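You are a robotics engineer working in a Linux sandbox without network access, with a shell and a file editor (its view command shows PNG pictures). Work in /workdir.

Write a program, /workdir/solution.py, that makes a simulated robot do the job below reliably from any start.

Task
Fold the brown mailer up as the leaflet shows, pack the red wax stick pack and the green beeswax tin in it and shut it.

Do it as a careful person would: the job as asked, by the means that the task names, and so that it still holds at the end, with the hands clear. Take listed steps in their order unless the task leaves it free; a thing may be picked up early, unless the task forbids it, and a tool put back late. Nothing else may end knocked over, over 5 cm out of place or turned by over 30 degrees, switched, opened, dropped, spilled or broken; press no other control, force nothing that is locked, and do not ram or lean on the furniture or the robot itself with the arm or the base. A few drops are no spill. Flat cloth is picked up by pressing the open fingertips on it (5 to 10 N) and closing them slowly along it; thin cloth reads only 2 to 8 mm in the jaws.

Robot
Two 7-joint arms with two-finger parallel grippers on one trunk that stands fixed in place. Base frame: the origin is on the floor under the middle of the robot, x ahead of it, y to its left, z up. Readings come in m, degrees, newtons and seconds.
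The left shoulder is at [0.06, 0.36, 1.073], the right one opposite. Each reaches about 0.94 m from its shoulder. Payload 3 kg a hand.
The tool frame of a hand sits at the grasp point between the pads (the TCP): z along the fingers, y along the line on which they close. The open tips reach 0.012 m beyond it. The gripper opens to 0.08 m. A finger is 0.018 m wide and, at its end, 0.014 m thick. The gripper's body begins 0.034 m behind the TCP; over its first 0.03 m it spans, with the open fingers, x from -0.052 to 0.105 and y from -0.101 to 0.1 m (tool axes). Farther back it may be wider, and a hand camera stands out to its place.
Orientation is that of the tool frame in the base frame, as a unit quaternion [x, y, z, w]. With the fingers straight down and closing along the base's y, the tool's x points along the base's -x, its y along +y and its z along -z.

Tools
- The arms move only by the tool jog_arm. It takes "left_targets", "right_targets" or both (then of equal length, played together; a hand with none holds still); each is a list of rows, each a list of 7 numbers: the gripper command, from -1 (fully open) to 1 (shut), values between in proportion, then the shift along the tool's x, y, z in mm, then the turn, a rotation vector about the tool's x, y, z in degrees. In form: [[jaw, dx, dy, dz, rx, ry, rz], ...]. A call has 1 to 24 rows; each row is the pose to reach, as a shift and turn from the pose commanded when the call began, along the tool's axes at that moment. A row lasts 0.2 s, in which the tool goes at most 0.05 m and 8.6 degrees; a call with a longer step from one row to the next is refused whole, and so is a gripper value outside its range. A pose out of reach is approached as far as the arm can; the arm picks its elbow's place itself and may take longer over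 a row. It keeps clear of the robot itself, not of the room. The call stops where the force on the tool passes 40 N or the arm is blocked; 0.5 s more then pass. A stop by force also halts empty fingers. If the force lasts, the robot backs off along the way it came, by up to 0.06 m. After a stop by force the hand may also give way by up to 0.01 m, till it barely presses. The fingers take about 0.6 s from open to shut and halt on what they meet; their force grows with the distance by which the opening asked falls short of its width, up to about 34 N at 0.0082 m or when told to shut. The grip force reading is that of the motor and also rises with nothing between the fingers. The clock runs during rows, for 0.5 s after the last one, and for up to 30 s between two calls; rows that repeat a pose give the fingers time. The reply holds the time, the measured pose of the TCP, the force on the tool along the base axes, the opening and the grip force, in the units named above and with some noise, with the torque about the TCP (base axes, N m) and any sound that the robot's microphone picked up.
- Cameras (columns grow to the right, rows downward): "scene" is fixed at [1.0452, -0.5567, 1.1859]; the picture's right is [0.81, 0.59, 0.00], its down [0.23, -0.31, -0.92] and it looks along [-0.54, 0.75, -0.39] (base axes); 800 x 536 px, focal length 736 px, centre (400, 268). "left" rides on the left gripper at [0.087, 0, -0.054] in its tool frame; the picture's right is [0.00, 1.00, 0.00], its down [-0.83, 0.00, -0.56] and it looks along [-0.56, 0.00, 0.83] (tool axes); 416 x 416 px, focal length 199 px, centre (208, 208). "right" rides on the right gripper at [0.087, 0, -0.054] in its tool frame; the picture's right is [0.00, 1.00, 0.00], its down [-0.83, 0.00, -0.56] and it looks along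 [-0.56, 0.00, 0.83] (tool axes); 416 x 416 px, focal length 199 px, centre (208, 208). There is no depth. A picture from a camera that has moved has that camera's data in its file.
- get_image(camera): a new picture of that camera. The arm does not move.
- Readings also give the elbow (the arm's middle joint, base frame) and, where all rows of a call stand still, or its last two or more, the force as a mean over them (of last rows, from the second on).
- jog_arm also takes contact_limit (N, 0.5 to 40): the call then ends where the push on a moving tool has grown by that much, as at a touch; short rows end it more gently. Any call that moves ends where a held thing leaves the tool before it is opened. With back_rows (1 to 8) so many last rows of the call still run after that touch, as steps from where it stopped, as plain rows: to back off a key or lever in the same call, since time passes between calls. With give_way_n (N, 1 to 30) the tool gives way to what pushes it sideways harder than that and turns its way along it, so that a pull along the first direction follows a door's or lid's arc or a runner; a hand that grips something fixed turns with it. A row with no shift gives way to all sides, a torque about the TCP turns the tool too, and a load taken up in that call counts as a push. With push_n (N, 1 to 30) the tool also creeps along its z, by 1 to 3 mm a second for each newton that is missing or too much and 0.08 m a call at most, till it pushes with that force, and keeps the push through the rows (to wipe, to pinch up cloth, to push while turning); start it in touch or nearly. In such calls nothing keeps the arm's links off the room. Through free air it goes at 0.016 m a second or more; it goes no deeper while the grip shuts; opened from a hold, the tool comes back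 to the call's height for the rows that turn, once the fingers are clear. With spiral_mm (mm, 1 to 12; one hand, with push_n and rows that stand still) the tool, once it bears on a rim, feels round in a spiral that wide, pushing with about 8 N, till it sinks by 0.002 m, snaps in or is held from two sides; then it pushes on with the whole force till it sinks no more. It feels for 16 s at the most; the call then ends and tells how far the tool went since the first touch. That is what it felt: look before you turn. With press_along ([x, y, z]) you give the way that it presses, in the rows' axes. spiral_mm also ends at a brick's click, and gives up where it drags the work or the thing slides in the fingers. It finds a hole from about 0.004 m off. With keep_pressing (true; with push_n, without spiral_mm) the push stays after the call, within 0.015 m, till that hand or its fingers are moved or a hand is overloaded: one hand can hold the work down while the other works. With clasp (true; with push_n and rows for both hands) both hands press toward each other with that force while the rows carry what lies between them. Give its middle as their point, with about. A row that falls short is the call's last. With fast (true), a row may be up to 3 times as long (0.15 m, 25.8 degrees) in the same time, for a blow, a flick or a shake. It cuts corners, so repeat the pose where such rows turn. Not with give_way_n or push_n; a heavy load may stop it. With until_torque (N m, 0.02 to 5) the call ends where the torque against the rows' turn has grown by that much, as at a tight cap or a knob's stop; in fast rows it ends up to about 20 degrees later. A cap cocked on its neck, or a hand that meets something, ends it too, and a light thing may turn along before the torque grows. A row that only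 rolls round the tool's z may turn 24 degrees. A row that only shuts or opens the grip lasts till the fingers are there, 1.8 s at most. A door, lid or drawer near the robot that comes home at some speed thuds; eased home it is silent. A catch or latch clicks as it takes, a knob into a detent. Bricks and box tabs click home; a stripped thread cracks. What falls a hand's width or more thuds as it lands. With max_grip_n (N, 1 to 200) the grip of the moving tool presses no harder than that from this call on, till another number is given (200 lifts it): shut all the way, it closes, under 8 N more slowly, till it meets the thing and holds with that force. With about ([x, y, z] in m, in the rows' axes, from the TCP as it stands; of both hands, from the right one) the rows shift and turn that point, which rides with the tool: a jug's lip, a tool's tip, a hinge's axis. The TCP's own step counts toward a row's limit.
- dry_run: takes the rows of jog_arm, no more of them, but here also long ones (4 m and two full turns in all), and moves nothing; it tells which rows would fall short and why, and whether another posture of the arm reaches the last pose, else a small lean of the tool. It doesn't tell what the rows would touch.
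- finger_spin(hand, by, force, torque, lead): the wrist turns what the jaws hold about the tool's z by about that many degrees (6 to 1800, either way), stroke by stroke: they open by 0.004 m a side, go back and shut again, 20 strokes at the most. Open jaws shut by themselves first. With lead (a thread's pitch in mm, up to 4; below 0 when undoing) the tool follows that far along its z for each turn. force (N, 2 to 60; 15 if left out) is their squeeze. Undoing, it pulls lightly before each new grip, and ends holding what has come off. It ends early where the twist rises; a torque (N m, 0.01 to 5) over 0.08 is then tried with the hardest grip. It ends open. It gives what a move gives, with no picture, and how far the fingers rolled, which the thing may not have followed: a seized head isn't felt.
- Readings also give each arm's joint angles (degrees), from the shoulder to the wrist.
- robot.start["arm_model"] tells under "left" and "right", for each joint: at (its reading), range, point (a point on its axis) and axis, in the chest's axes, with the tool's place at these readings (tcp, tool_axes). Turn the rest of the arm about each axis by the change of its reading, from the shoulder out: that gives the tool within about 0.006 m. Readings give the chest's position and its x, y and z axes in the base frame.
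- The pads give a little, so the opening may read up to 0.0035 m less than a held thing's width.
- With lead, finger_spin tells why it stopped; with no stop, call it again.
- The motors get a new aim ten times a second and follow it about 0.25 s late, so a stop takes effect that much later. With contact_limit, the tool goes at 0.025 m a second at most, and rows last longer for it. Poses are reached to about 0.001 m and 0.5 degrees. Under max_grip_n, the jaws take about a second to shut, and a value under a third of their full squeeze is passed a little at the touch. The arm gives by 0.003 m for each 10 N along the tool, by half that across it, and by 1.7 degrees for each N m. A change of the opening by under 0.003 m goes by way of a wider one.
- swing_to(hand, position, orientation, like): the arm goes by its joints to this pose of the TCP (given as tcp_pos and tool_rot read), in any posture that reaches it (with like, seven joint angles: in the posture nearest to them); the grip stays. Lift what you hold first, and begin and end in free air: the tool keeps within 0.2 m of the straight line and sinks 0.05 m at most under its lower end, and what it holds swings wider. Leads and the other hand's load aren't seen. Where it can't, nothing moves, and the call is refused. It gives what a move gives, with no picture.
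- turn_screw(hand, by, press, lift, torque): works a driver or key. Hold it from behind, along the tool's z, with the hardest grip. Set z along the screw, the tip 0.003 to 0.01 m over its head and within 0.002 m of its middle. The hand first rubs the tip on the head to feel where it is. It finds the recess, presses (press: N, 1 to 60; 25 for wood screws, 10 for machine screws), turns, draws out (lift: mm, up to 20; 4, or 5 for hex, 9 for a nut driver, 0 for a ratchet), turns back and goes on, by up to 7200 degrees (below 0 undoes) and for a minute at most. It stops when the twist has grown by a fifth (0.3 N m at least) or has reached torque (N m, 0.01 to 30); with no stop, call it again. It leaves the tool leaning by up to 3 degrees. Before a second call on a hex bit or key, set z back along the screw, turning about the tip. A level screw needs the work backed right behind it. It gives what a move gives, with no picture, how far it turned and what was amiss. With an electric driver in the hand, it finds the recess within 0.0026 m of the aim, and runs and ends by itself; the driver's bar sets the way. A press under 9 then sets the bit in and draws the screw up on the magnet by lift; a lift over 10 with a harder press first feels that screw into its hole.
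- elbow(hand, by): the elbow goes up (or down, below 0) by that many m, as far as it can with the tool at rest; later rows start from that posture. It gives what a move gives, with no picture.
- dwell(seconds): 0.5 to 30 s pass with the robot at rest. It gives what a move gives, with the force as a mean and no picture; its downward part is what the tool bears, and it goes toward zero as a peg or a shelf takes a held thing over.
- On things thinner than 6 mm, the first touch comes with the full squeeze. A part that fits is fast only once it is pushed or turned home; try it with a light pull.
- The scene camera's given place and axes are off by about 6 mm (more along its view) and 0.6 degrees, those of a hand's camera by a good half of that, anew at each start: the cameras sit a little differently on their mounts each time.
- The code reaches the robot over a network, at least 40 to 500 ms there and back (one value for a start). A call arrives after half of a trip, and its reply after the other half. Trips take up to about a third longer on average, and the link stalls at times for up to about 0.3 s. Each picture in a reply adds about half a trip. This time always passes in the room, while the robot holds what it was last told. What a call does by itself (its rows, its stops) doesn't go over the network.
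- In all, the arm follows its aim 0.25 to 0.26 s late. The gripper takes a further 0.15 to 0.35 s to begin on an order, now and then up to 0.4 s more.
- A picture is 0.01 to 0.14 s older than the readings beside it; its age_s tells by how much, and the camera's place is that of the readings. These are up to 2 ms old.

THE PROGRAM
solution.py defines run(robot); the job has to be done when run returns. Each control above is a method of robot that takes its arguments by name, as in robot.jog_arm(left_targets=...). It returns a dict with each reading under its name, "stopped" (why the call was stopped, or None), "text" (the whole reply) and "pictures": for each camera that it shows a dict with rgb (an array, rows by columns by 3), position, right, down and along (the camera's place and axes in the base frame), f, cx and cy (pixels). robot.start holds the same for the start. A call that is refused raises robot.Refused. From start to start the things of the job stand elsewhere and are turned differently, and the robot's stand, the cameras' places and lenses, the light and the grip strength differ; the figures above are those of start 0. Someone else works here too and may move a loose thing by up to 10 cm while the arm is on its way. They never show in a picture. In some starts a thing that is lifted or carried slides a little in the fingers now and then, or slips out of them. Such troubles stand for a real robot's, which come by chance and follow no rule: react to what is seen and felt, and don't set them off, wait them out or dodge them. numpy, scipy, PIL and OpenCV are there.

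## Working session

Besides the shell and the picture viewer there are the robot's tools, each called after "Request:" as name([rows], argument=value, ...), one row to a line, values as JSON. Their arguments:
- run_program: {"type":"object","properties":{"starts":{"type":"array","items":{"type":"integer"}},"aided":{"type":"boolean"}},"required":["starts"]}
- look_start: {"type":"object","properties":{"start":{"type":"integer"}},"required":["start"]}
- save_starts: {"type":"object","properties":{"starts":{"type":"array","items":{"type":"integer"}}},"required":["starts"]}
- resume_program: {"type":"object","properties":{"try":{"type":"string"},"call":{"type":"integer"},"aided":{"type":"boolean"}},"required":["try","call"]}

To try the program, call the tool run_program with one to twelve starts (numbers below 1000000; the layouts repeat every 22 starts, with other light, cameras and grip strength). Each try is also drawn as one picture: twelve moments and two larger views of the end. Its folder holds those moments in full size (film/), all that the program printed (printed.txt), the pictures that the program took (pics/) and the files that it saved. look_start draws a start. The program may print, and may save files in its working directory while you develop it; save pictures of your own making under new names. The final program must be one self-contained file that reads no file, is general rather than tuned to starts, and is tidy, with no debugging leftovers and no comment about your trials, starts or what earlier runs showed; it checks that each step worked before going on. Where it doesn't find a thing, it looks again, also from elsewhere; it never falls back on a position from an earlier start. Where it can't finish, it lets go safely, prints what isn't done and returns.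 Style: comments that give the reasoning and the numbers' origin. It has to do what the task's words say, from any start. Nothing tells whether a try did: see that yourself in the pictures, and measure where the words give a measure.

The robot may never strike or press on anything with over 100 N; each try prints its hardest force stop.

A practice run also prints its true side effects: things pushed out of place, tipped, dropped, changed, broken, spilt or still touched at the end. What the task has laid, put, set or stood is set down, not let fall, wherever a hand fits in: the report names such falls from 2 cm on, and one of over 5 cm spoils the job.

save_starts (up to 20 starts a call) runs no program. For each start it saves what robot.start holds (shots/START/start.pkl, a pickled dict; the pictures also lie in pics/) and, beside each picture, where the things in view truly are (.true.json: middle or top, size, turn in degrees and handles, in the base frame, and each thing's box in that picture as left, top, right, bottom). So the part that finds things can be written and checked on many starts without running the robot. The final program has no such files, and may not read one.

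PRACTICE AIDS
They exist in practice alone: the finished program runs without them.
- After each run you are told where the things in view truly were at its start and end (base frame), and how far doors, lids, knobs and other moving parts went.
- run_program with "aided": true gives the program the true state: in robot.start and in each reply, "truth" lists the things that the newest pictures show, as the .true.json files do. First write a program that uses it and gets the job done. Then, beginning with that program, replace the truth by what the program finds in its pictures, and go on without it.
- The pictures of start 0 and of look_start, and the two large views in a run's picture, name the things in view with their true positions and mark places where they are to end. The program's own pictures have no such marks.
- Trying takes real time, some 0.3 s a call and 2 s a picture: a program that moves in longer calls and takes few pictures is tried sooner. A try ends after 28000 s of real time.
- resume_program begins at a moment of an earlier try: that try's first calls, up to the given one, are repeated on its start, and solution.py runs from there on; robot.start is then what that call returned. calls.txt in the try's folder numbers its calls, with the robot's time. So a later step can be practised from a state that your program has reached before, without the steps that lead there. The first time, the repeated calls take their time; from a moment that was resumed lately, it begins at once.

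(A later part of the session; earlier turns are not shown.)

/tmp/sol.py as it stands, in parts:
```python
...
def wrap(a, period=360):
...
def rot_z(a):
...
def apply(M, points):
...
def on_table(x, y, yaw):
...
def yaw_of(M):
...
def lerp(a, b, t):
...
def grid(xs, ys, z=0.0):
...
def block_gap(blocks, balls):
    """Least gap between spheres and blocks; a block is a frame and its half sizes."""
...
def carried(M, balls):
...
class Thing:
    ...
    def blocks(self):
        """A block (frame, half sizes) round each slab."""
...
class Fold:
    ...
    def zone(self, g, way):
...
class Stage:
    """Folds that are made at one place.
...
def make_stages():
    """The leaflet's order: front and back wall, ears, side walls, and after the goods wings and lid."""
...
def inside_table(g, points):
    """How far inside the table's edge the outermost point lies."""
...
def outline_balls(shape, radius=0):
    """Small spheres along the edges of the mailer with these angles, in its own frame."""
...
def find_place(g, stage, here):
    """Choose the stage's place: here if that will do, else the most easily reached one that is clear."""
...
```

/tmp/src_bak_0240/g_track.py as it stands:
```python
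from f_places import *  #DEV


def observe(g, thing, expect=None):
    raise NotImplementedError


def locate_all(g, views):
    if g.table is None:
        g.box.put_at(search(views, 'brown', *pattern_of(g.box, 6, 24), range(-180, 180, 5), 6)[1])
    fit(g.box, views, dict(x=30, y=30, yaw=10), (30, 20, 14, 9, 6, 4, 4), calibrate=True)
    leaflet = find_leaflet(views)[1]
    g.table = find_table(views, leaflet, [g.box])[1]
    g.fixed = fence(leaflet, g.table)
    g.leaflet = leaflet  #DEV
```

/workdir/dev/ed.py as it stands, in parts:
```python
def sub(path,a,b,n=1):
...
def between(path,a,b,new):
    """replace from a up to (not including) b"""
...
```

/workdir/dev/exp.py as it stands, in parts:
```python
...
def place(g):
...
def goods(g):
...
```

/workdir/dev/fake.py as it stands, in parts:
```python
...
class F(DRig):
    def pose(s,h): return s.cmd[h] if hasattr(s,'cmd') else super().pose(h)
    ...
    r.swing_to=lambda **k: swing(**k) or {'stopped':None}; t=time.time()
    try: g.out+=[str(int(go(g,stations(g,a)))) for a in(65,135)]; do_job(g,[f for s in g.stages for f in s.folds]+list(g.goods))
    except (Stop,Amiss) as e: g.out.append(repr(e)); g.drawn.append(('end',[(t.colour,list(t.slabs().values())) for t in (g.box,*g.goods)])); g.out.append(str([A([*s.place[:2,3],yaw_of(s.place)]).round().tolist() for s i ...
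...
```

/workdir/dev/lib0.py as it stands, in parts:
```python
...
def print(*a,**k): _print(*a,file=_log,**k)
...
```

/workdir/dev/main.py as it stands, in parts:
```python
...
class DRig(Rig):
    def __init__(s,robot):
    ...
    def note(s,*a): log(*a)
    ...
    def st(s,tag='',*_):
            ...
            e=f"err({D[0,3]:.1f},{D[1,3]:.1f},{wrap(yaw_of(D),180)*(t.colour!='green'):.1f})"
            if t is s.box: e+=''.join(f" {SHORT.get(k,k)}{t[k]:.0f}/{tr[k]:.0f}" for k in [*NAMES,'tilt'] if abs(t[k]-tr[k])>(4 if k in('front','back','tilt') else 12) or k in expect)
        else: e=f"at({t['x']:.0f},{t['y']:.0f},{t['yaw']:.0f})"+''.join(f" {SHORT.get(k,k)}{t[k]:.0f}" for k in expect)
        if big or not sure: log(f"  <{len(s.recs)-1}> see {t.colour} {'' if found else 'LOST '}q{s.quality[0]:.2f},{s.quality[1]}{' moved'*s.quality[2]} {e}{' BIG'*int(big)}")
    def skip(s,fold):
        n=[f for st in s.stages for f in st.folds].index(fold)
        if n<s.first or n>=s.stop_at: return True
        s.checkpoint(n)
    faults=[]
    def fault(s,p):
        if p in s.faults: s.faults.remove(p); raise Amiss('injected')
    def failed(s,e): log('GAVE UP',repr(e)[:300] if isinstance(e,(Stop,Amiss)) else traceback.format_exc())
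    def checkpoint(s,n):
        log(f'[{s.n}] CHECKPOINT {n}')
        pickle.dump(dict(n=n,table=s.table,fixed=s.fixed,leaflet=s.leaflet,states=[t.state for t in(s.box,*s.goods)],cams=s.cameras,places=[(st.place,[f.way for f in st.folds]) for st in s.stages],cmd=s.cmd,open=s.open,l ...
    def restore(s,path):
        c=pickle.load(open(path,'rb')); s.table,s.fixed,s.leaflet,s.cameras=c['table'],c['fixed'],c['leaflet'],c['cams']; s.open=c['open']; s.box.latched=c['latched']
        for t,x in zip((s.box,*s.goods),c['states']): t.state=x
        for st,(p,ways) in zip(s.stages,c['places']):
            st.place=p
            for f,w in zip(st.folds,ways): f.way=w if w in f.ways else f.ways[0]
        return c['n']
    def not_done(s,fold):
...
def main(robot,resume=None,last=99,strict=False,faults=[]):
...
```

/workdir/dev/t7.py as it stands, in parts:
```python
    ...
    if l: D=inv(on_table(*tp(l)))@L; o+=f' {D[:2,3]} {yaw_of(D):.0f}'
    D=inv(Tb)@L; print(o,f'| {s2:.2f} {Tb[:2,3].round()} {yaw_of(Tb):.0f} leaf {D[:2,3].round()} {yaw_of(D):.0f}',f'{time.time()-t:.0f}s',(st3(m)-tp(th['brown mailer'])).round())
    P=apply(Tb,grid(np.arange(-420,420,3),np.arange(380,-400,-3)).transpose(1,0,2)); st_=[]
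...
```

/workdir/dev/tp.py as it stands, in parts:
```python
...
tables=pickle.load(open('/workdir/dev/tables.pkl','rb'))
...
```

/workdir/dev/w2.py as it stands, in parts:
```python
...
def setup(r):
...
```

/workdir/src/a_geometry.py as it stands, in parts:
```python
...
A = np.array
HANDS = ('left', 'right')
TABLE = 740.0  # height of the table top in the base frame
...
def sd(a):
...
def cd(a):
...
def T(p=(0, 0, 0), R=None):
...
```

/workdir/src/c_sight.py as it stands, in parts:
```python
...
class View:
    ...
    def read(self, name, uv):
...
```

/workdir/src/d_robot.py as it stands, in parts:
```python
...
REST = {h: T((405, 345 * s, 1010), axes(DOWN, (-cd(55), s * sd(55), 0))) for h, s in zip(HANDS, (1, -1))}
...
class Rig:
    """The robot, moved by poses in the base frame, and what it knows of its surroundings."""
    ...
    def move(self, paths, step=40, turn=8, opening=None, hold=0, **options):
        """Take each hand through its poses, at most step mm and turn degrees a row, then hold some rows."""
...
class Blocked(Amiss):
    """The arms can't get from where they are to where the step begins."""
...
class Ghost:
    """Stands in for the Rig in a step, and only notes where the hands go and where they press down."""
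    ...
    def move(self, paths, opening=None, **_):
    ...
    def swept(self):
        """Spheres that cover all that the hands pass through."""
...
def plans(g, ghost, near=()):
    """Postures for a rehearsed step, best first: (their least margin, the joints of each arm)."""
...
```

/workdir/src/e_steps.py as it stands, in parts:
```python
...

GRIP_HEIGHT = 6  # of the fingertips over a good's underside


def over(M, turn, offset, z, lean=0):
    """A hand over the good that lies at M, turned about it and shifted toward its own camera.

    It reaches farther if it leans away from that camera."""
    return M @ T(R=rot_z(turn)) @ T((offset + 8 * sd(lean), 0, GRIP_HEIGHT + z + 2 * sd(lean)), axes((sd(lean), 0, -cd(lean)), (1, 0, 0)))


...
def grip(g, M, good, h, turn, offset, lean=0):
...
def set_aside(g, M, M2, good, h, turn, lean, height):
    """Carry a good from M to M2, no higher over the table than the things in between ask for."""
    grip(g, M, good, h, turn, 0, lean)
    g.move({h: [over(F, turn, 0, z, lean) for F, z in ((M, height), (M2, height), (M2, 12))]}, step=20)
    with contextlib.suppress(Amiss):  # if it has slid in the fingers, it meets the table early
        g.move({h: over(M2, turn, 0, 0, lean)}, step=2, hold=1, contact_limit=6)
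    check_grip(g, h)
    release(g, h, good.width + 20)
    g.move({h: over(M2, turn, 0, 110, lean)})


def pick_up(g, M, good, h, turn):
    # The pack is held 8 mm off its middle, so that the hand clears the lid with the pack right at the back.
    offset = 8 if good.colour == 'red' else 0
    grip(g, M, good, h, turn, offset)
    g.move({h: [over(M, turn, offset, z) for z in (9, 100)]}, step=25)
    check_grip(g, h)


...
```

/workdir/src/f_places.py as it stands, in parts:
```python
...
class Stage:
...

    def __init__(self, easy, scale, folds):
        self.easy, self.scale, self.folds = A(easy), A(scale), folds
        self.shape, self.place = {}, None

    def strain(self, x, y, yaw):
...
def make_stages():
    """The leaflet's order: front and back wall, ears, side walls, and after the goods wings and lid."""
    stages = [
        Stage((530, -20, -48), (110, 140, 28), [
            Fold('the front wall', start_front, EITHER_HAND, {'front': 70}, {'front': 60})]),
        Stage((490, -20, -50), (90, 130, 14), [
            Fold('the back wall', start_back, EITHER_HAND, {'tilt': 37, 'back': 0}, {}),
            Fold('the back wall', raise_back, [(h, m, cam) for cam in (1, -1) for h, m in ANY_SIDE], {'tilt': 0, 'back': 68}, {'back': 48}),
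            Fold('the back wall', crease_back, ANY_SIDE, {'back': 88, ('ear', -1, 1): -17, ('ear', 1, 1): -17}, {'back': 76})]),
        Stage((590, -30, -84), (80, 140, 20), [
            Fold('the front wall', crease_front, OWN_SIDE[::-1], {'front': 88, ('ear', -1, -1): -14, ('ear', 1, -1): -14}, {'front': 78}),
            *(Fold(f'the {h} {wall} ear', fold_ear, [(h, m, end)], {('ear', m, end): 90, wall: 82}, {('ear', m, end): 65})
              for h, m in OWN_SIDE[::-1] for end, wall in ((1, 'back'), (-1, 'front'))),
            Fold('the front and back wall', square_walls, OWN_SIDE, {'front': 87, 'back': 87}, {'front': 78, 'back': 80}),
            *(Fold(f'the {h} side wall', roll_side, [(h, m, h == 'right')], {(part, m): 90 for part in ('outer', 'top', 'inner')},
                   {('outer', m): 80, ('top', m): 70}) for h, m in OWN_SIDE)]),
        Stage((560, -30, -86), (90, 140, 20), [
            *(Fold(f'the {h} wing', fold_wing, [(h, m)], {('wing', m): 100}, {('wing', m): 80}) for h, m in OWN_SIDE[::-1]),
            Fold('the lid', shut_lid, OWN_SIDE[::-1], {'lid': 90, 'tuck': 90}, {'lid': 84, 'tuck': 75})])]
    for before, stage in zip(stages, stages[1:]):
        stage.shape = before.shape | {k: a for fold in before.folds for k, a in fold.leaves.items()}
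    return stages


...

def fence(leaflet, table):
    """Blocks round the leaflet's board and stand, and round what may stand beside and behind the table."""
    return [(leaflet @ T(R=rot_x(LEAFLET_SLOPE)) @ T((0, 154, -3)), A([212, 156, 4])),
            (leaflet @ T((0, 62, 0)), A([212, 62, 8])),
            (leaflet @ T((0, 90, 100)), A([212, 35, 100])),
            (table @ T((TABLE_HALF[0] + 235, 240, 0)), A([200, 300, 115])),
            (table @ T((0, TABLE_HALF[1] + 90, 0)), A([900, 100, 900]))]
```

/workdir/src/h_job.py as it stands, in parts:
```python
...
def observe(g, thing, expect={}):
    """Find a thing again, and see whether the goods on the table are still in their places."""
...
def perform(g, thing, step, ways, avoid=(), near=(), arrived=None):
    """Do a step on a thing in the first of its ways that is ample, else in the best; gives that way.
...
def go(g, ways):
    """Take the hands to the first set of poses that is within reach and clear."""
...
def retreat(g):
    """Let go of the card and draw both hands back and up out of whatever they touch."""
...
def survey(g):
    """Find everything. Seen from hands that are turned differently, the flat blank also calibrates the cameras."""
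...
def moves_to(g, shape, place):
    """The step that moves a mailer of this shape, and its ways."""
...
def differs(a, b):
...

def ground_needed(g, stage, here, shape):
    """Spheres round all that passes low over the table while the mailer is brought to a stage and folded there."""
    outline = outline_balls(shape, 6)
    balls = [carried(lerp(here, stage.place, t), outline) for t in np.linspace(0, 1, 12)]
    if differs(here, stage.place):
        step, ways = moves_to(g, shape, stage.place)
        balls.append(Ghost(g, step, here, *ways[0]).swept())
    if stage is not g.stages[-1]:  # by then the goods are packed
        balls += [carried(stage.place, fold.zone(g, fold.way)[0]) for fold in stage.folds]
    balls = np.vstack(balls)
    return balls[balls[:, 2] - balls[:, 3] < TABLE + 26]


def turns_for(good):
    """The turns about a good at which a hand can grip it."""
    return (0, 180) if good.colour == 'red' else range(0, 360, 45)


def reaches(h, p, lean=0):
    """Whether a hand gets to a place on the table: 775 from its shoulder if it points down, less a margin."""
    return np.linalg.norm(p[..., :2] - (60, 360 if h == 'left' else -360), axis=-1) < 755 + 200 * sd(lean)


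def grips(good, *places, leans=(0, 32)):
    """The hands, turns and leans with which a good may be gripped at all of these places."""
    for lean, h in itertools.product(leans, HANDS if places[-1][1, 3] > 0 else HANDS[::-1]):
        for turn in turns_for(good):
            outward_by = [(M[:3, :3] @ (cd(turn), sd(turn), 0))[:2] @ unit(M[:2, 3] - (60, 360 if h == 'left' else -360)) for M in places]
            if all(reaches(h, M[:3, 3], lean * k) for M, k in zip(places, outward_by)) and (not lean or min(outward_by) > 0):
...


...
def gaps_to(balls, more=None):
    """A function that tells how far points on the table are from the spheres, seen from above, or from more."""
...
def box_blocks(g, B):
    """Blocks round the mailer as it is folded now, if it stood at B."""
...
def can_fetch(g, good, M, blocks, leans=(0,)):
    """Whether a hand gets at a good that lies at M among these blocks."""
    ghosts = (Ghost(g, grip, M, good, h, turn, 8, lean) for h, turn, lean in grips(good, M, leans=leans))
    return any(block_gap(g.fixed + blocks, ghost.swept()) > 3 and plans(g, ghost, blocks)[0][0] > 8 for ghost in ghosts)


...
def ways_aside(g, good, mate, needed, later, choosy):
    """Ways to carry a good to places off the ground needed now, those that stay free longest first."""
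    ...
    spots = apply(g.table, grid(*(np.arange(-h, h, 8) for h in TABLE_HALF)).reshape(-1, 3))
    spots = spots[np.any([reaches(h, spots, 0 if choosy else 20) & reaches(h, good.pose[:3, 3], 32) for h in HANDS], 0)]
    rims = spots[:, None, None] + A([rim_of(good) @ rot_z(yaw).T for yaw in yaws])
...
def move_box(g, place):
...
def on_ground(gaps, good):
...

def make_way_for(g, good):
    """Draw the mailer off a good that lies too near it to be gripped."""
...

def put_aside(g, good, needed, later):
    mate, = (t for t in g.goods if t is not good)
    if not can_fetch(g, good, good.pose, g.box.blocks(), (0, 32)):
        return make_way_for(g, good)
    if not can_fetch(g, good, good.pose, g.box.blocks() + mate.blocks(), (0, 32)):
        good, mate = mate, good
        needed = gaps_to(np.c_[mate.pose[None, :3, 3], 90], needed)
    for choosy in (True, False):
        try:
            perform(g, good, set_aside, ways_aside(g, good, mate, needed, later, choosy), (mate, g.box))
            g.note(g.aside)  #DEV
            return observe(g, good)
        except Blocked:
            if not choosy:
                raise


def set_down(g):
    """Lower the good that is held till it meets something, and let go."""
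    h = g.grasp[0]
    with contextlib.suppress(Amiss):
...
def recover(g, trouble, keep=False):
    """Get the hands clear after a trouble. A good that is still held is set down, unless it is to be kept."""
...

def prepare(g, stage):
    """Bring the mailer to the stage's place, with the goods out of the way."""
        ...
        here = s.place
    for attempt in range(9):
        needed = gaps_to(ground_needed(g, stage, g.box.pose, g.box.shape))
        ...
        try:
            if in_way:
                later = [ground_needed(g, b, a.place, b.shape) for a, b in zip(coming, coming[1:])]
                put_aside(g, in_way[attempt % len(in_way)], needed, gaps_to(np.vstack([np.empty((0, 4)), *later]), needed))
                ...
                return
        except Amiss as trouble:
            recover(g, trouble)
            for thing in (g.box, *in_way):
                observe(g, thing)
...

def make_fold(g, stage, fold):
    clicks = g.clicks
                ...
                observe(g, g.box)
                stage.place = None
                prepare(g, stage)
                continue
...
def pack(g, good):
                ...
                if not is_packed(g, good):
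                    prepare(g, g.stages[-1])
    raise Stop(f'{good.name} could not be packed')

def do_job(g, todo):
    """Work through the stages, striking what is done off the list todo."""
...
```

View /workdir/pics/v.png

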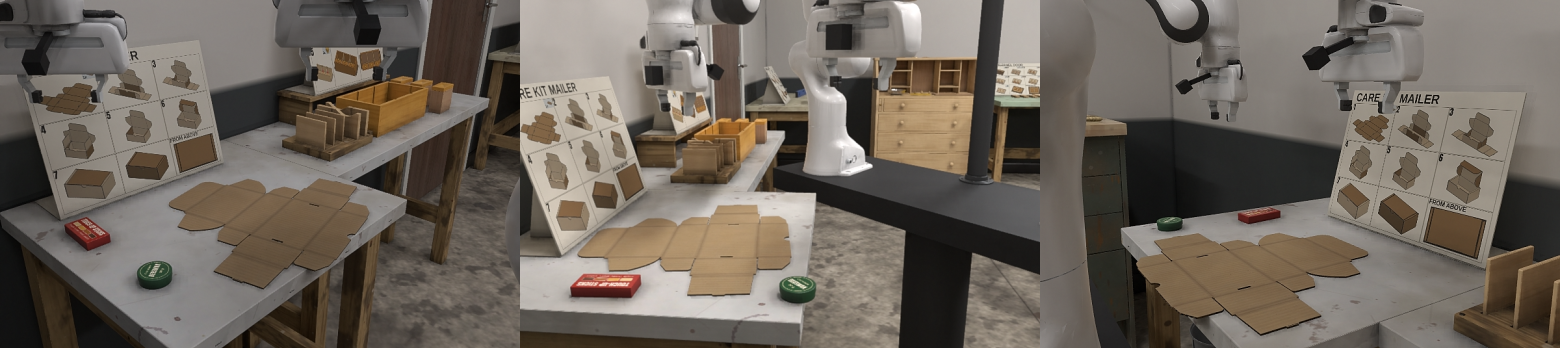

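```bash
cd /workdir/dev; cat > t12.py <<'EOF'
import sys,os; os.chdir('/tmp'); sys.path.insert(0,'/workdir/dev')
import main,tp
from main import *
for i in map(int,sys.argv[1:]):
    g=tp.setup(i); good=g.goods[0]; M=good.pose
    print(i,'pack',A([*M[:2,3],yaw_of(M)]),'table',A([*g.table[:2,3],yaw_of(g.table)]),[np.linalg.norm(M[:2,3]-SHOULDER[h][:2]).round() for h in HANDS])
    for h in HANDS:
        for turn in (0,180):
            for lean in (0,15,32,45):
                for off in (8,0,-15,15,-28,28)[:1]:
                    gh=Ghost(g,grip,M,good,h,turn,off,lean)
                    print(h,turn,lean,off,(h,turn,lean) in list(grips(good,M)),[round(block_gap([b],gh.swept())) for b in g.fixed],round(plans(g,gh,[])[0][0]))
EOF
python3 t12.py 17 20
```

```text
17 pack [ 632.  177. -138.] table [750. -37. -45.] [np.float64(601.0), np.float64(785.0)]
left 0 0 8 True [66, 79, 102, 471, 157] 22
left 0 15 8 False [48, 59, 60, 470, 105] 22
left 0 32 8 False [-7, 36, -9, 468, 38] -14
left 0 45 8 False [-50, 20, -51, 468, -6] -56
left 180 0 8 True [3, 58, 34, 470, 89] 22
left 180 15 8 False [30, 80, 56, 471, 111] 22
left 180 32 8 True [64, 80, 86, 472, 142] 22
left 180 45 8 False [80, 80, 112, 473, 167] 22
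right 0 0 8 False [66, 79, 102, 471, 157] 40
right 0 15 8 False [48, 59, 60, 470, 105] -99
right 0 32 8 False [-7, 36, -9, 468, 38] -99
right 0 45 8 False [-50, 20, -51, 468, -6] -99
right 180 0 8 False [3, 58, 34, 470, 89] 37
right 180 15 8 False [30, 80, 56, 471, 111] 40
right 180 32 8 True [64, 80, 86, 472, 142] 40
right 180 45 8 False [80, 80, 112, 473, 167] 40
20 pack [850. -18. -42.] table [ 671. -178. -135.] [np.float64(876.0), np.float64(861.0)]
left 0 0 8 False [112, 124, 131, 475, 144] -99
left 0 15 8 False [126, 136, 145, 474, 166] -99
left 0 32 8 False [138, 139, 167, 473, 197] -1
left 0 45 8 False [138, 139, 186, 472, 222] 7
left 180 0 8 False [137, 137, 172, 474, 212] -99
left 180 15 8 False [119, 123, 141, 476, 160] -99
left 180 32 8 False [94, 102, 94, 477, 93] -99
left 180 45 8 False [77, 83, 78, 478, 49] -99
right 0 0 8 False [112, 124, 131, 475, 144] -99
right 0 15 8 False [126, 136, 145, 474, 166] -99
right 0 32 8 False [138, 139, 167, 473, 197] -99
right 0 45 8 False [138, 139, 186, 472, 222] -99
right 180 0 8 False [137, 137, 172, 474, 212] -99
right 180 15 8 False [119, 123, 141, 476, 160] -99
right 180 32 8 False [90, 102, 94, 477, 93] -99
right 180 45 8 False [66, 83, 78, 478, 49] -99
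```

```bash
cd /workdir/dev; cat > t12.py <<'EOF'
import sys,os; os.chdir('/tmp'); sys.path.insert(0,'/workdir/dev')
import main,tp
from main import *
for i in range(22):
    g=tp.setup(i); L=tp.tables[i][0]
    print(i,'table',A([*g.table[:2,3],yaw_of(g.table)]).round(),'leaf',apply(inv(g.table),L[:3,3])[:2].round(),'box',A([*g.box.pose[:2,3],g.box['yaw']]).round(),[int(min(np.linalg.norm(t.pose[:2,3]-SHOULDER[h][:2]) for h in HANDS)) for t in g.goods],int(wrap(g.goods[0]['yaw']-yaw_of(g.table),180)))
g=tp.setup(20); good=g.goods[0]; M=good.pose
for lean in (32,38,45,50):
    print(lean,[(off,round(plans(g,Ghost(g,grip,M,good,'left',0,off,lean),[])[0][0])) for off in (0,-15,-25,-33)])
EOF
python3 t12.py; export OMP_NUM_THREADS=1;  timeout 300 python3 fake.py v 21 | uniq| cut -c1-200 | head -60
```

```text
0 table [677. 106. -45.] leaf [-28. 142.] box [610. -49. -45.] [420, 377] 83
1 table [ 703. -153.  -90.] leaf [ 17. 159.] box [ 573. -139.  -96.] [557, 766] -77
2 table [644.  67. -45.] leaf [-57. 153.] box [564. -42. -26.] [460, 388] -87
3 table [656. 158. -45.] leaf [ 85. 198.] box [553.  45. -53.] [364, 365] -67
4 table [715. 137. -45.] leaf [ 95. 152.] box [639. -34. -29.] [425, 520] 70
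5 table [676.  32. -45.] leaf [-21. 145.] box [ 593. -100.  -48.] [577, 432] -35
6 table [641.  71. -45.] leaf [-29. 143.] box [555. -23. -59.] [384, 541] 42
7 table [604. 108. -45.] leaf [-21. 143.] box [561. -73. -60.] [381, 377] 13
8 table [696.  57. -45.] leaf [ 49. 172.] box [617. -90. -39.] [524, 442] 36
9 table [712.  72. -45.] leaf [  7. 157.] box [ 627. -113.  -40.] [632, 498] 83
10 table [643. 139. -45.] leaf [ 53. 149.] box [552. -51. -50.] [392, 523] 17
11 table [606. -56. -90.] leaf [ 42. 148.] box [ 447. -115.  -70.] [646, 538] 82
12 table [675.  36. -45.] leaf [ 38. 153.] box [603. -88. -35.] [470, 435] 25
13 table [602. -54. -90.] leaf [ 86. 148.] box [ 432. -143.  -73.] [622, 508] -75
14 table [ 653. -103.  -90.] leaf [-33. 157.] box [ 472. -136. -105.] [665, 543] -48
15 table [585. -55. -90.] leaf [-23. 173.] box [ 466. -142. -126.] [521, 406] 55
16 table [641.  70. -45.] leaf [-21. 152.] box [532. -45. -43.] [444, 346] 72
17 table [750. -37. -45.] leaf [-24. 153.] box [ 672. -209.  -32.] [600, 545] 87
18 table [696.  49. -45.] leaf [-23. 184.] box [ 667. -106.   -8.] [579, 485] 37
19 table [678.  36. -46.] leaf [ 35. 157.] box [543. -65. -58.] [498, 458] 57
20 table [ 671. -178. -135.] leaf [ 84. 147.] box [ 598.  -69. -128.] [860, 609] -87
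21 table [ 556. -107.  -90.] leaf [ 61. 156.] box [ 349. -148.  -90.] [559, 370] -84
32 [(0, 18), (-15, 22), (-25, 22), (-33, 22)]
38 [(0, 15), (-15, 22), (-25, 22), (-33, 22)]
45 [(0, 12), (-15, 19), (-25, 22), (-33, 22)]
50 [(0, 8), (-15, 22), (-25, 22), (-33, 22)]
  routes [('left', 210, 0, 0), ('right', 194, 0, 0)]
  routes [('left', 111, 0, 0), ('right', 211, 0, 0)]
   here [ 349. -148.  -90.] [-99]
   spot (470, -15, -55) 0.6 [17]
   here [470. -15. -55.] [25, 30, 28]
   here [470. -15. -55.] [5, -99, 5, -99, -99, 5, -99, 4]
   spot (515, -15, -105) 1.1 [23, 10, -99]
   spot (485, -15, -95) 1.4 [15, 11, -99]
   spot (485, -60, -95) 1.4 [11, 9, -99]
   spot (470, -105, -90) 1.6 [-3, 8, -99]
   spot (455, -30, -85) 1.7 [8, 13, -99]
   spot (470, -15, -105) 1.6 [14, -4, -99]
   spot (440, -75, -80) 1.9 [-99]
   spot (425, -30, -75) 2.1 [-1, 7, -99]
   spot (440, -15, -95) 1.9 [3, -2, -99]
   spot (425, -75, -70) 2.2 [-99]
   spot (440, -60, -95) 2.0 [0, -99]
   spot (425, -120, -85) 2.2 [-99]
   spot (410, -30, -65) 2.4 [-99]
   spot (410, -30, -85) 2.3 [-2, -1, -99]
   here [470. -15. -55.] [-99, -99, 34]
   spot (560, 30, -95) 0.0 [14, 14, 50]
== set_aside 22 ['right', 0, 0, 12]
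  routes [('left', 215, 0, 0), ('right', 102, 0, 0)]
   aside red now 22 then 12 apart 427 edge 79
== set_aside 26 ['right', 0, 0, 12]
  routes [('left', 270, 0, 0), ('right', 61, 0, 0)]
   aside green now 20 then 20 apart 26 edge 32
== slide_blank 13 ['left', (180, 0), 1]
  routes [('left', 107, 0, 0), ('right', 39, 0, 0)]
== start_front 17 ['right']
  routes [('right', 18, 0, 210), ('left', 23, 70, 210)]
== start_back 25 ['right']
  routes [('left', 103, 0, 0), ('right', 83, 0, 0)]
== raise_back 30 ['left', 1, 1]
  routes [('left', 95, 0, 0), ('right', 72, 0, 0)]
== crease_back 28 ['left', 1]
  routes [('right', 41, 0, 0)]
== crease_front 5 ['right', 1]
  routes [('left', 43, 0, 140), ('right', 41, 70, 0)]
Trouble: the mailer is out of reach
TROUBLE the mailer is out of reach
  routes [('left', 25, 0, 0), ('right', 78, 0, 0)]
   here [470. -15. -55.] [5, -99, 5, -99, -99, 5, -99, 4]
   spot (515, -15, -105) 1.1 [23, 10, -99]
   spot (485, -15, -95) 1.4 [15, 11, -99]
   spot (485, -60, -95) 1.4 [11, 9, -99]
   spot (470, -105, -90) 1.6 [-3, 8, -99]
   spot (455, -30, -85) 1.7 [8, 14, -99]
   spot (470, -15, -105) 1.6 [14, -4, -99]
   spot (440, -75, -80) 1.9 [-99]
   spot (425, -30, -75) 2.1 [-1, 8, -99]
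   spot (440, -15, -95) 1.9 [3, -2, -99]
   spot (425, -75, -70) 2.2 [-99]
   spot (440, -60, -95) 2.0 [0, -99]
   spot (425, -120, -85) 2.2 [-99]
   spot (410, -30, -65) 2.4 [-99]
   spot (410, -30, -85) 2.3 [-2, -1, -99]
Trouble: the mailer is out of reach
TROUBLE the mailer is out of reach
```

```bash
cd /workdir/dev; python3 - <<'EOF'
from ed import *
# stages may be split
sub('f',"""    def __init__(self, easy, scale, folds):
        self.easy, self.scale, self.folds = A(easy), A(scale), folds
        self.shape, self.place = {}, None
""","""    def __init__(self, easy, scale, folds, shape={}):
        self.easy, self.scale, self.folds = A(easy), A(scale), folds
        self.shape, self.place = shape, None  # the mailer's angles when the stage begins, and its pose

    def leaves(self):
        return self.shape | {k: a for fold in self.folds for k, a in fold.leaves.items()}

    def split(self, n):
        \"\"\"Keep the first n folds, and give a new stage with the others.\"\"\"
        self.folds, others = self.folds[:n], self.folds[n:]
        return Stage(self.easy, self.scale, others, self.leaves())
""")
sub('f',"stage.shape = before.shape | {k: a for fold in before.folds for k, a in fold.leaves.items()}","stage.shape = before.leaves()")
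EOF
cat > t12.py <<'EOF'
import sys,os; os.chdir('/tmp'); sys.path.insert(0,'/workdir/dev')
import main,tp
from main import *
g=tp.setup(21); st=make_stages()[2]; here=on_table(470,-15,-55)
while st.folds:
    nxt=st.split(1); g.lines=[]; t=time.time(); b=find_place(g,st,here); here=st.place
    print(st.folds[0].name,round(b),A([*here[:2,3],yaw_of(here)]),f'{time.time()-t:.0f}s','; '.join(g.lines).replace('spot ','')[:400]); st=nxt
EOF
python3 t12.py
```

```text
the front wall 33 [590. -30. -85.] 1s here [470. -15. -55.] [5]; (590, -30, -85) 0.0 [33]
the right back ear 13 [485.   0. -95.] 4s here [590. -30. -85.] [-99]; (515, 0, -105) 1.1 [13]; (560, 0, -115) 1.0 [10]; (515, -45, -105) 1.2 [7]; (485, 0, -95) 1.3 [13]; (545, -75, -110) 1.2 [9]; (485, -45, -95) 1.4 [10]
the right front ear 22 [590. -30. -85.] 1s here [485.   0. -95.] [-99]; (590, -30, -85) 0.0 [22]
the left back ear 26 [575. -30. -85.] 1s here [590. -30. -85.] [-99]; (575, -30, -85) 0.2 [26]
the left front ear 21 [575. -30. -85.] 1s here [575. -30. -85.] [21]
the front and back wall 43 [575. -30. -85.] 1s here [575. -30. -85.] [43]
the left side wall 30 [575. -30. -85.] 1s here [575. -30. -85.] [30]
the right side wall 30 [575. -30. -85.] 1s here [575. -30. -85.] [30]
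```

```bash
cd /workdir/dev; python3 - <<'EOF'
from ed import *
sub('f',"""    def leaves(self):
        return self.shape | {k: a for fold in self.folds for k, a in fold.leaves.items()}
""","""    def leaves(self):
        return self.shape | {k: a for fold in self.folds for k, a in fold.leaves.items()}

    def strike_off(self):
        self.shape = self.shape | self.folds.pop(0).leaves
""")
sub('f',"""def fence(leaflet, table):""",'''def plan_places(g):
    """Give each stage a place. One that no single place suits is split where the mailer lies flat on its base."""
    here, i = g.box.pose, 0
    while i < len(g.stages):
        stage = g.stages[i]
        n = (len(stage.folds) + 1) // 2
        may_split = stage is not g.stages[-1] and n < len(stage.folds) and not stage.folds[n - 1].leaves.get('tilt')
        if stage.place is None and find_place(g, stage, here) < 6 and may_split:
            g.stages.insert(i + 1, stage.split(n))
            stage.place = None
        else:
            here, i = stage.place, i + 1


def fence(leaflet, table):''')
between('h',"def prepare(g, stage):","    for attempt in range(9):",'''def prepare(g):
    """Bring the mailer to the place of the stage that is due, with the goods out of the way."""
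    plan_places(g)
    stage = g.stages[0]
''')
sub('h',"for attempt in range(9):","for attempt in range(10):")
sub('h',"for a, b in zip(coming, coming[1:])]","for a, b in zip(g.stages, g.stages[1:])]")
sub('h',"def make_fold(g, stage, fold):","def make_fold(g, fold):")
sub('h',"""                stage.place = None
                prepare(g, stage)""","""                g.stages[0].place = None
                prepare(g)""")
sub('h',"prepare(g, g.stages[-1])","prepare(g)")
between('h',"def do_job(g, todo):",None,'''def do_job(g):
    survey(g)
    while g.stages:
        stage = g.stages[0]
        prepare(g)
        while stage is g.stages[-1] and g.to_pack:
            pack(g, g.to_pack[0])
            g.to_pack.pop(0)
        while stage.folds:
            if g.ends_before(stage.folds[0]): return  #DEV
            make_fold(g, stage.folds[0])
            stage.strike_off()
        g.stages.pop(0)


def run(robot):
    g = Rig(robot)
    g.stages, g.to_pack = make_stages(), list(g.goods)
    try:
        do_job(g)
        go(g, [REST])
    except Exception as trouble:  # whatever it is, the hands have to end empty and clear
        g.failed(trouble)  #DEV
        todo = [f'folding {fold.name}' for stage in g.stages for fold in stage.folds] + [f'packing {good.name}' for good in g.to_pack]
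        if todo:
            print(f'Stopped: {trouble}. Not done:', ', '.join(dict.fromkeys(todo)))
        with contextlib.suppress(Amiss, robot.Refused):
            if g.held:
                set_down(g)
            retreat(g)
''')
between('h',"def make_way_for(g, good):","def put_aside",'''def shift_box(g, places):
    """Move the mailer to the first of these places that it gets to as the goods lie; False if there is none."""
    here = g.box.pose
    for B in places:
        ground = gaps_to(ground_crossed(g, here, B, g.box.shape, .2))
        if not any(on_ground(ground, t) for t in g.goods):
            with contextlib.suppress(Blocked):
                move_box(g, B)
                return True
    return False


def places_off(g, good):
    """Places for the mailer that leave room to grip a good which now lies too near it."""
    here, outline = g.box.pose, outline_balls(g.box.shape)
    for far, way, turn in itertools.product((40, 80, 120, 160), range(0, 360, 30), (0, 20, -20)):
        B = T((far * cd(way), far * sd(way), 0)) @ here @ T(R=rot_z(turn))
        if inside_table(g, apply(B, grid((-88, 88), (-51, 51)))) > 15 and block_gap(g.fixed, carried(B, outline)) > 15 \\
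                and can_fetch(g, good, good.pose, box_blocks(g, B), (0, LEAN)):
            yield B


''')
between('h',"def put_aside","def set_down",'''def put_aside(g, good, needed, later):
    mate, = (t for t in g.goods if t is not good)
    if not can_fetch(g, good, good.pose, g.box.blocks(), (0, LEAN)):
        places = places_off(g, good)
    else:
        if not can_fetch(g, good, good.pose, g.box.blocks() + mate.blocks(), (0, LEAN)):
            good, mate = mate, good
            needed = gaps_to(np.c_[mate.pose[None, :3, 3], 90], needed)
        for choosy in (True, False):
            with contextlib.suppress(Blocked):
                perform(g, good, set_aside, ways_aside(g, good, mate, needed, later, choosy), (mate, g.box))
                g.note(g.aside)  #DEV
                return observe(g, good)
        # There is no free ground in reach: some comes free behind the mailer if that goes a part of its way.
        places = [lerp(g.box.pose, g.stages[0].place, share) for share in (.8, .65, .5, .35, .2)]
    if not shift_box(g, places):
        raise Blocked(f'{good.name} is out of reach')


''')
between('h',"def ground_needed","def turns_for",'''def low_ones(balls):
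    """The spheres that would touch a good on the table."""
    return balls[balls[:, 2] - balls[:, 3] < TABLE + 26]


def ground_crossed(g, here, place, shape, start=0):
    """Spheres round all that passes low over the table while the mailer is moved."""
    outline = outline_balls(shape, 6)
    balls = [carried(lerp(here, place, t), outline) for t in np.linspace(start, 1, 12)]
    if differs(here, place):
        step, ways = moves_to(g, shape, place)
        balls.append(Ghost(g, step, here, *ways[0]).swept())
    return low_ones(np.vstack(balls))


def ground_needed(g, stage, here, shape):
    """The same for bringing the mailer to a stage and folding it there. The goods are packed before the last."""
    zones = [carried(stage.place, fold.zone(g, fold.way)[0]) for fold in stage.folds if stage is not g.stages[-1]]
    return low_ones(np.vstack([ground_crossed(g, here, stage.place, shape), *zones]))


''')
sub('h',"755 + 200 * sd(lean)","755 + 240 * sd(lean)")
sub('h',"leans=(0, 32)","leans=(0, LEAN)")
sub('h',"reaches(h, good.pose[:3, 3], 32)","reaches(h, good.pose[:3, 3], LEAN)")
sub('h',"Ghost(g, grip, M, good, h, turn, 8, lean)","Ghost(g, grip, M, good, h, turn, offset_on(good, lean), lean)")
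sub('e',"""GRIP_HEIGHT = 6  # of the fingertips over a good's underside
""","""GRIP_HEIGHT = 6  # of the fingertips over a good's underside
LEAN = 32        # of a hand that has to reach far


def offset_on(good, lean):
    \"\"\"Where along it the pack is gripped: 8 mm off its middle, so that the hand clears the lid with
    the pack right at the back, or, from afar, near its end.\"\"\"
    return 0 if good.colour == 'green' else -15 if lean else 8
""")
sub('e',"""    # The pack is held 8 mm off its middle, so that the hand clears the lid with the pack right at the back.
    offset = 8 if good.colour == 'red' else 0
""","""    offset = offset_on(good, 0)
""")
sub('e',"""    grip(g, M, good, h, turn, 0, lean)
    g.move({h: [over(F, turn, 0, z, lean)""","""    offset = offset_on(good, lean)
    grip(g, M, good, h, turn, offset, lean)
    g.move({h: [over(F, turn, offset, z, lean)""")
sub('e',"over(M2, turn, 0, 0, lean)","over(M2, turn, offset, 0, lean)")
sub('e',"over(M2, turn, 0, 110, lean)","over(M2, turn, offset, 110, lean)")
between('dev/main.py',"    def skip(s,fold):","    faults=[]","""    def ends_before(s,fold):
        n=14+1-sum(len(st.folds) for st in s.stages)
        s.checkpoint(n); return n>=s.stop_at
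""")
sub('dev/main.py',"places=[(st.place,[f.way for f in st.folds]) for st in s.stages],","stages=s.stages,to_pack=[t.colour for t in s.to_pack],")
between('dev/main.py',"        for st,(p,ways) in zip","        return c['n']","""        s.stages=c['stages']; s.to_pack=[t for t in s.goods if t.colour in c['to_pack']]
""")
sub('dev/fake.py',"do_job(g,[f for s in g.stages for f in s.folds]+list(g.goods))","g.to_pack=list(g.goods); do_job(g)")
EOF
python3 -c "
import sys; sys.path.insert(0,'../src')
from h_job import *
print(sum(len(s.folds) for s in make_stages()))"; ./F 17 20 21 0 2 4
```

```text
15
17 slbl19* g(20,20,474,30) r(15,13,149,95)*** foea18 drbysi17* seas10 r(58,58,115,135) seas10 r(58,58,115,135) seas10 r(58,58,115,135) seas10 r(58,58,115,135) seas10 r(58,58,115,135) seas10 r(58,58,115,135) seas10 r(58,58,115,135) seas10 r(58,58,115,135) seas10 r(58,58,115,135) Stop('there is no roo
20 g(20,20,348,104) drbyfr17**** seas13 r(46,46,253,104)* foea19 foea12* seas13 r(47,47,256,136) seas13 r(47,47,256,136) seas13 r(47,47,256,136) seas13 r(47,47,256,136) seas13 r(47,47,256,136) seas13 r(47,47,256,136) seas13 r(47,47,256,136) seas13 r(47,47,256,136) seas13 r(47,47,256,136) Stop('there
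0 seas17 r(47,14,141,53) seas16 g(19,19,28,142)** foea19 sqwa16 drbysi16* piup16 lain14 piup16 lain14 fowi14 fowi14  25s
2 g(49,12,480,22)** foea14 foea10 rosi15 drbysi17* piup17 lain14 lain14 fowi14 fowi14  35s
21 r(63,13,460,41) g(22,22,25,48) slbl13* stfr17* crfr17 foea13** piup18 lain14 piup18 lain14 fowi14 fowi14  87s
4 seas16 r(65,65,28,36) seas16 g(156,156,29,46)* raba16* foea19 foea12 piup17 lain14 piup17 lain14 fowi14 fowi14  29s
```

```bash
cd /workdir/dev; python3 - <<'EOF'
import cv2,numpy as np
im=np.hstack([cv2.imread(f'/tmp/plan{i}.png') for i in (17,20,21)])
cv2.imwrite('/workdir/pics/v.png',cv2.resize(im,None,fx=1.7,fy=1.7,interpolation=cv2.INTER_NEAREST))
EOF
export OMP_NUM_THREADS=1; for i in 17 20; do (timeout 300 python3 fake.py v $i | grep -v routes| uniq| cut -c1-400 | grep -E "aside|^[0-9]|slide|drag" > /tmp/$i.txt) & done; wait; head -9 /tmp/17.txt; tail -1 /tmp/17.txt; head -9 /tmp/20.txt; tail -1 /tmp/20.txt
```

```text
== slide_blank 19 ['left', (270, 270), -1]
== set_aside 22 ['right', 0, 0, 12]
   aside green now 20 then 20 apart 474 edge 30
== set_aside 27 ['right', 180, 32, 12]
   aside red now 15 then 13 apart 149 edge 95
== slide_blank 33 ['left', (180, 270), 1]
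== drag_by_front 22 ['right', 1, 70]
== drag_by_front 22 ['right', 1, 70]
== drag_by_side 17 ['left', -1]
17 1 1 slbl19* seas22 g(20,20,474,30) seas27 r(15,13,149,95) slbl33* stfr28 drbyfr22* stba24 raba25 crba39 drbyfr22* crfr27 foea26 foea22 foea18 foea21 sqwa29 rosi30 rosi30 drbysi17* seas10 r(58,58,115,135) seas10 r(58,58,115,135) seas10 r(58,58,115,135) seas10 r(58,58,115,135) seas10 r(58,58,115,135) seas10 r(58,58,115,135) seas10 r(58,58,115,135) seas10 r(58,58,115,135) seas10 r(58,58,115,135) S
== set_aside 23 ['right', 0, 32, 75]
   aside green now 20 then 20 apart 348 edge 104
== drag_by_front 17 ['right', 1, 70]
== drag_by_front 22 ['right', 1, 70]
== set_aside 13 ['left', 0, 32, 12]
   aside red now 46 then 46 apart 253 edge 104
== drag_by_front 22 ['right', 1, 70]
== drag_by_side 22 ['left', -1]
== set_aside 13 ['left', 0, 32, 12]
20 1 1 stfr29 seas23 g(20,20,348,104) drbyfr17* stba20 raba27 crba42 drbyfr22* drbyfr22* drbyfr22* seas13 r(46,46,253,104) drbyfr22* crfr43 foea19 foea12 foea22 foea22 sqwa50 rosi30 rosi27 drbysi22* seas13 r(47,47,256,136) seas13 r(47,47,256,136) seas13 r(47,47,256,136) seas13 r(47,47,256,136) seas13 r(47,47,256,136) seas13 r(47,47,256,136) seas13 r(47,47,256,136) seas13 r(47,47,256,136) seas13 r(
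```

View /workdir/pics/v.png

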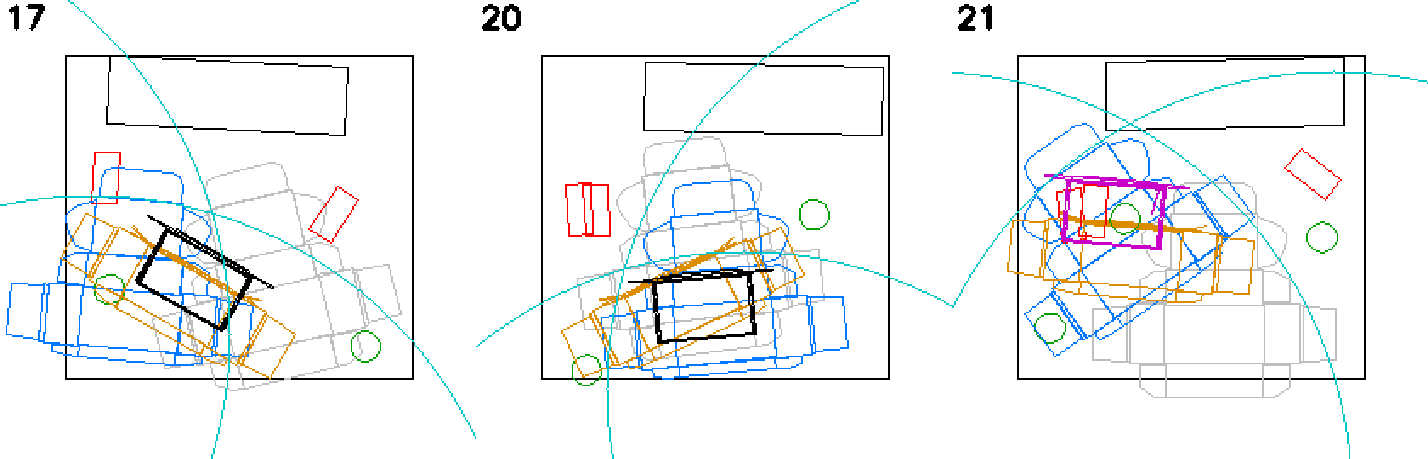

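```bash
cd /workdir/dev; cat > t12.py <<'EOF'
import sys,os; os.chdir('/tmp'); sys.path.insert(0,'/workdir/dev')
src=open('/workdir/dev/fake.py').read()
src=src.replace("for i in map(int","""oa=h_job.ways_aside
def wa(g,good,mate,needed,later,choosy):
    print('ways',good.colour,choosy,len(g.stages),A([good['x'],good['y'],good['yaw']]))
    if len(g.stages)==1 and not choosy: sys.exit()
    for w in oa(g,good,mate,needed,later,choosy):
        if good.colour=='red':
            gh=Ghost(g,set_aside,good.pose,*w); bl=g.box.blocks()+mate.blocks()
            print('  ',A([*w[0][:2,3],yaw_of(w[0])]).round(),w[2:],round(block_gap(g.fixed+bl,gh.swept())),round(plans(g,gh,bl)[0][0]))
        yield w
h_job.ways_aside=wa
for i in map(int""")
exec(src)
EOF
export OMP_NUM_THREADS=1; python3 t12.py q 17 | head -40 > /tmp/17.txt & python3 t12.py q 20 | head -40; wait; cat /tmp/17.txt
```

```text
ways green True 3 [640. 174.  89.]
ways red True 2 [850. -18. -42.]
ways red False 2 [850. -18. -42.]
   [827. -38. -42.] ('left', 0, 32, 12) -2 2
   [827. -27. -12.] ('left', 0, 32, 12) -8 -4
   [804. -61. -42.] ('left', 0, 32, 12) -6 -1
   [804. -38. -72.] ('left', 0, 32, 12) 2 -99
   [804. -50. -12.] ('left', 0, 32, 12) -36 -31
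   [770. -61. -42.] ('left', 0, 32, 12) -23 -18
   [787. -89. -42.] ('left', 0, 32, 12) -26 -21
   [816. -84. -12.] ('left', 0, 32, 12) -18 -16
   [776. -55. -72.] ('left', 0, 32, 12) -23 -10
   [793. -38.  18.] ('left', 0, 32, 12) -23 -19
ways red True 2 [850. -18. -42.]
ways red False 2 [850. -18. -42.]
   [827. -38. -42.] ('left', 0, 32, 12) 17 13
   [827. -27. -12.] ('left', 0, 32, 12) -11 -9
   [799. -21. -42.] ('left', 0, 32, 12) -8 -3
   [804. -61. -42.] ('left', 0, 32, 12) -11 -6
   [804. -38. -72.] ('left', 0, 32, 12) -1 -99
   [804. -50. -12.] ('left', 0, 32, 12) -27 -23
   [776. -44. -42.] ('left', 0, 32, 12) -25 -20
   [793. -16. -12.] ('left', 0, 32, 12) -37 -32
   [782. -84. -42.] ('left', 0, 32, 12) -22 -17
   [816. -84. -12.] ('left', 0, 32, 12) -12 -21
   [776. -21. -72.] ('left', 0, 32, 12) -27 -11
   [770. -38. -12.] ('left', 0, 32, 12) -37 -32
   [776. -55. -72.] ('left', 0, 32, 12) -25 -20
ways red True 1 [827. -38. -42.]
ways red False 1 [827. -38. -42.]
ways red True 4 [ 632.  177. -138.]
ways red False 4 [ 632.  177. -138.]
ways green True 4 [497.  34.  -9.]
ways red True 4 [ 632.  177. -138.]
ways red False 4 [ 632.  177. -138.]
   [ 871. -153. -123.] ('right', 180, 32, 12) 7 -99
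   [ 871. -153. -168.] ('right', 180, 32, 12) 7 27
ways red True 1 [ 871. -153. -168.]
   [ 791. -176. -168.] ('right', 180, 32, 12) -24 -19
   [ 797. -216. -168.] ('right', 180, 32, 12) -19 -14
   [ 791. -176.  162.] ('right', 180, 32, 12) -42 -37
   [ 791. -176. -138.] ('right', 180, 32, 12) -24 3
   [ 769. -199. -168.] ('right', 180, 32, 12) -29 -14
   [ 797. -216.  162.] ('right', 180, 32, 12) -27 -22
   [ 797. -216. -138.] ('right', 180, 32, 12) -5 0
   [ 797. -250. -168.] ('right', 180, 32, 12) -9 -4
   [ 791. -176.  132.] ('right', 180, 32, 12) -33 -28
   [ 791. -176. -108.] ('right', 180, 32, 12) -14 -99
   [ 769. -233. -168.] ('right', 180, 32, 12) -25 -20
   [ 769. -199.  162.] ('right', 180, 32, 12) -38 -33
   [ 769. -199. -138.] ('right', 180, 32, 12) -18 -8
   [ 757. -165.  162.] ('right', 180, 32, 12) -41 -36
   [ 757. -165. -138.] ('right', 180, 32, 12) -21 -6
ways red False 1 [ 871. -153. -168.]
```

```bash
cd /workdir/dev; python3 - <<'EOF'
from ed import *
between('h',"def put_aside","def set_down",'''def carry_off(g, good, needed, choosy):
    """Set a good down off the ground that is needed now; if choosy, where it can be fetched for packing."""
    mate, = (t for t in g.goods if t is not good)
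    later = [ground_needed(g, b, a.place, b.shape) for a, b in zip(g.stages, g.stages[1:])]
    later = gaps_to(np.vstack([np.empty((0, 4)), *later]), needed)
    try:
        perform(g, good, set_aside, ways_aside(g, good, mate, needed, later, choosy), (mate, g.box))
    except Blocked:
        return False
    g.note(g.aside)  #DEV
    observe(g, good)
    return True


def put_aside(g, good, needed):
    mate, = (t for t in g.goods if t is not good)
    if not can_fetch(g, good, good.pose, g.box.blocks(), (0, LEAN)):
        places = places_off(g, good)
    else:
        if not can_fetch(g, good, good.pose, g.box.blocks() + mate.blocks(), (0, LEAN)):
            good, mate = mate, good
            needed = gaps_to(np.c_[mate.pose[None, :3, 3], 90], needed)
        if carry_off(g, good, needed, True) or len(g.stages) > 1 and carry_off(g, good, needed, False):
            return
        # There is no free ground in reach: some comes free behind the mailer if that goes a part of its way.
        places = [lerp(g.box.pose, g.stages[0].place, share) for share in (.8, .65, .5, .35, .2)]
        places = [B for B in places if differs(g.box.pose, B)]
    if not shift_box(g, places):
        raise Blocked(f'{good.name} is out of reach')


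''')
between('h',"        try:\n            if in_way:","        except Amiss as trouble:\n            recover(g, trouble)\n            for thing",'''        # A hand has to lean to reach a far good, which it can't once the lid stands in between.
        far = [t for t in g.goods if not any(reaches(h, t.pose[:3, 3]) for h in HANDS)]
        try:
            if in_way:
                put_aside(g, in_way[attempt % len(in_way)], needed)
            elif differs(g.box.pose, stage.place) and g.box['tilt'] < 10:
                move_box(g, stage.place)
            elif not any(carry_off(g, good, needed, True) for good in far):
                return
''')
sub('h',"for thing in (g.box, *in_way):","for thing in (g.box, *in_way, *far):")
EOF
./F 17 20 1 3 5 6 7 8 9 10 11 12
```

```text
17 slbl19* g(20,20,474,30) r(15,13,149,95)* seas18 r(84,15,54,87)** foea18 lain14 lain14 fowi14 fowi14  37s
TROUBLE the mailer is out of reach
20 r(42,12,420,122) seas16 g(42,12,25,32)** foea19 foea12 g(40,40,25,32) piup17 lain14 piup17 lain14 fowi14 fowi14  38s
1* seas18 g(20,20,435,88) seas18 r(22,14,39,50)* drbyfr17* stba19* lain14 lain14 fowi14 fowi14  32s
3 r(21,13,53,29) g(82,12,25,38)** foea18 foea15* lain14 lain14 fowi14 fowi14  32s
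TROUBLE the mailer is out of reach
5 seas16 r(18,18,190,33) seas16 g(17,14,26,22) drbyfr16* crba17* !-85 r(23,23,156,169)** lain14 lain14 fowi14 fowi14  53s
TROUBLE the mailer is out of reach
6 seas18 r(25,25,40,32) seas18 g(19,19,27,118)* crba19* foea18 foea18 !-93** lain14 lain14 fowi14 fowi14  68s
8 seas16 r(23,21,89,31) seas16 g(102,102,28,30)** foea18 foea19 piup17 lain14 piup17 lain14 fowi14 fowi14  31s
9 seas16 r(33,13,118,83) seas16 g(21,13,21,30)** foea16 piup17 lain14 piup17 lain14 fowi14 fowi14  32s
7 seas17 r(28,12,83,32) g(14,14,87,30)** foea19* foea19 drbysi17* lain12 piup12 lain12 fowi14 fowi14  101s
10* r(22,21,34,31) g(32,13,174,208)* foea12** lain14 lain14 fowi14 fowi14  81s
11 r(19,19,357,36) g(31,14,427,30) slbl17*** foea17 drbyfr19* piup17 lain14 lain14 fowi14 fowi14  65s
TROUBLE the mailer is out of reach
12 seas16 r(22,22,257,30) drbyfr17** !-81 piup17 lain14 piup17 lain14 fowi14 fowi14  37s
```

```bash
cd /workdir/dev; ./F 13 14 15 16 18 19 21; cat S; grep -n "cwd\|getcwd" *.py | head -3; ls ../runs/080_start9
```

```text
14 stfr15 r(22,22,392,44) g(26,14,81,40)** crfr16 foea14 piup16 lain14 piup16 lain14 fowi14 fowi14  38s
13 seas17 r(44,15,192,33) g(25,25,384,56)*** foea17 foea11 foea19 piup17 lain14 piup18 lain14 fowi14 fowi14  55s
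16 seas17 r(32,14,93,45) g(24,24,23,126)** foea14 foea10 rosi16 drbysi17* piup17 lain14 piup17 lain14 fowi14 fowi14  49s
15 r(22,9,240,22) seas16 g(29,14,257,38) drbyfr19** crfr11 foea19 foea6 foea9* rosi18* lain14 lain12 fowi14 fowi14  85s
18 seas13 g(26,12,452,46) drbyfr13** piup17 lain14 lain14 fowi14 fowi14  30s
TROUBLE the mailer is out of reach
19* seas17 g(139,77,23,30)* seas19 r(18,12,17,24)** !-84 piup17 lain14 piup17 lain14 fowi14 fowi14  42s
21 r(63,13,460,41) g(22,22,25,48) slbl13* stfr17* crfr17 foea13** piup18 lain14 piup18 lain14 fowi14 fowi14  100s
#!/bin/bash
cat > /workdir/solution.py <<EOF
import sys, os
os.environ['OMP_NUM_THREADS']=os.environ['OPENBLAS_NUM_THREADS']='1'
sys.path.insert(0,'/workdir/dev')
import main
def run(robot):
    main.main(robot, $1)
EOF
dbg.py:4:_log = open('log.txt', 'w', buffering=1) if 'runs' in os.getcwd() else None
ds.py:3:sys.path.insert(0,'/workdir/src'); sys.path.insert(0,'/workdir/dev'); cwd=os.getcwd(); os.chdir('/tmp')
ds.py:6:os.chdir(cwd); cv2.setNumThreads(1)
calls.txt
cp10.pkl
cp11.pkl
film
film.png
log.txt
pics
printed.txt
recs.pkl
solution.py
```

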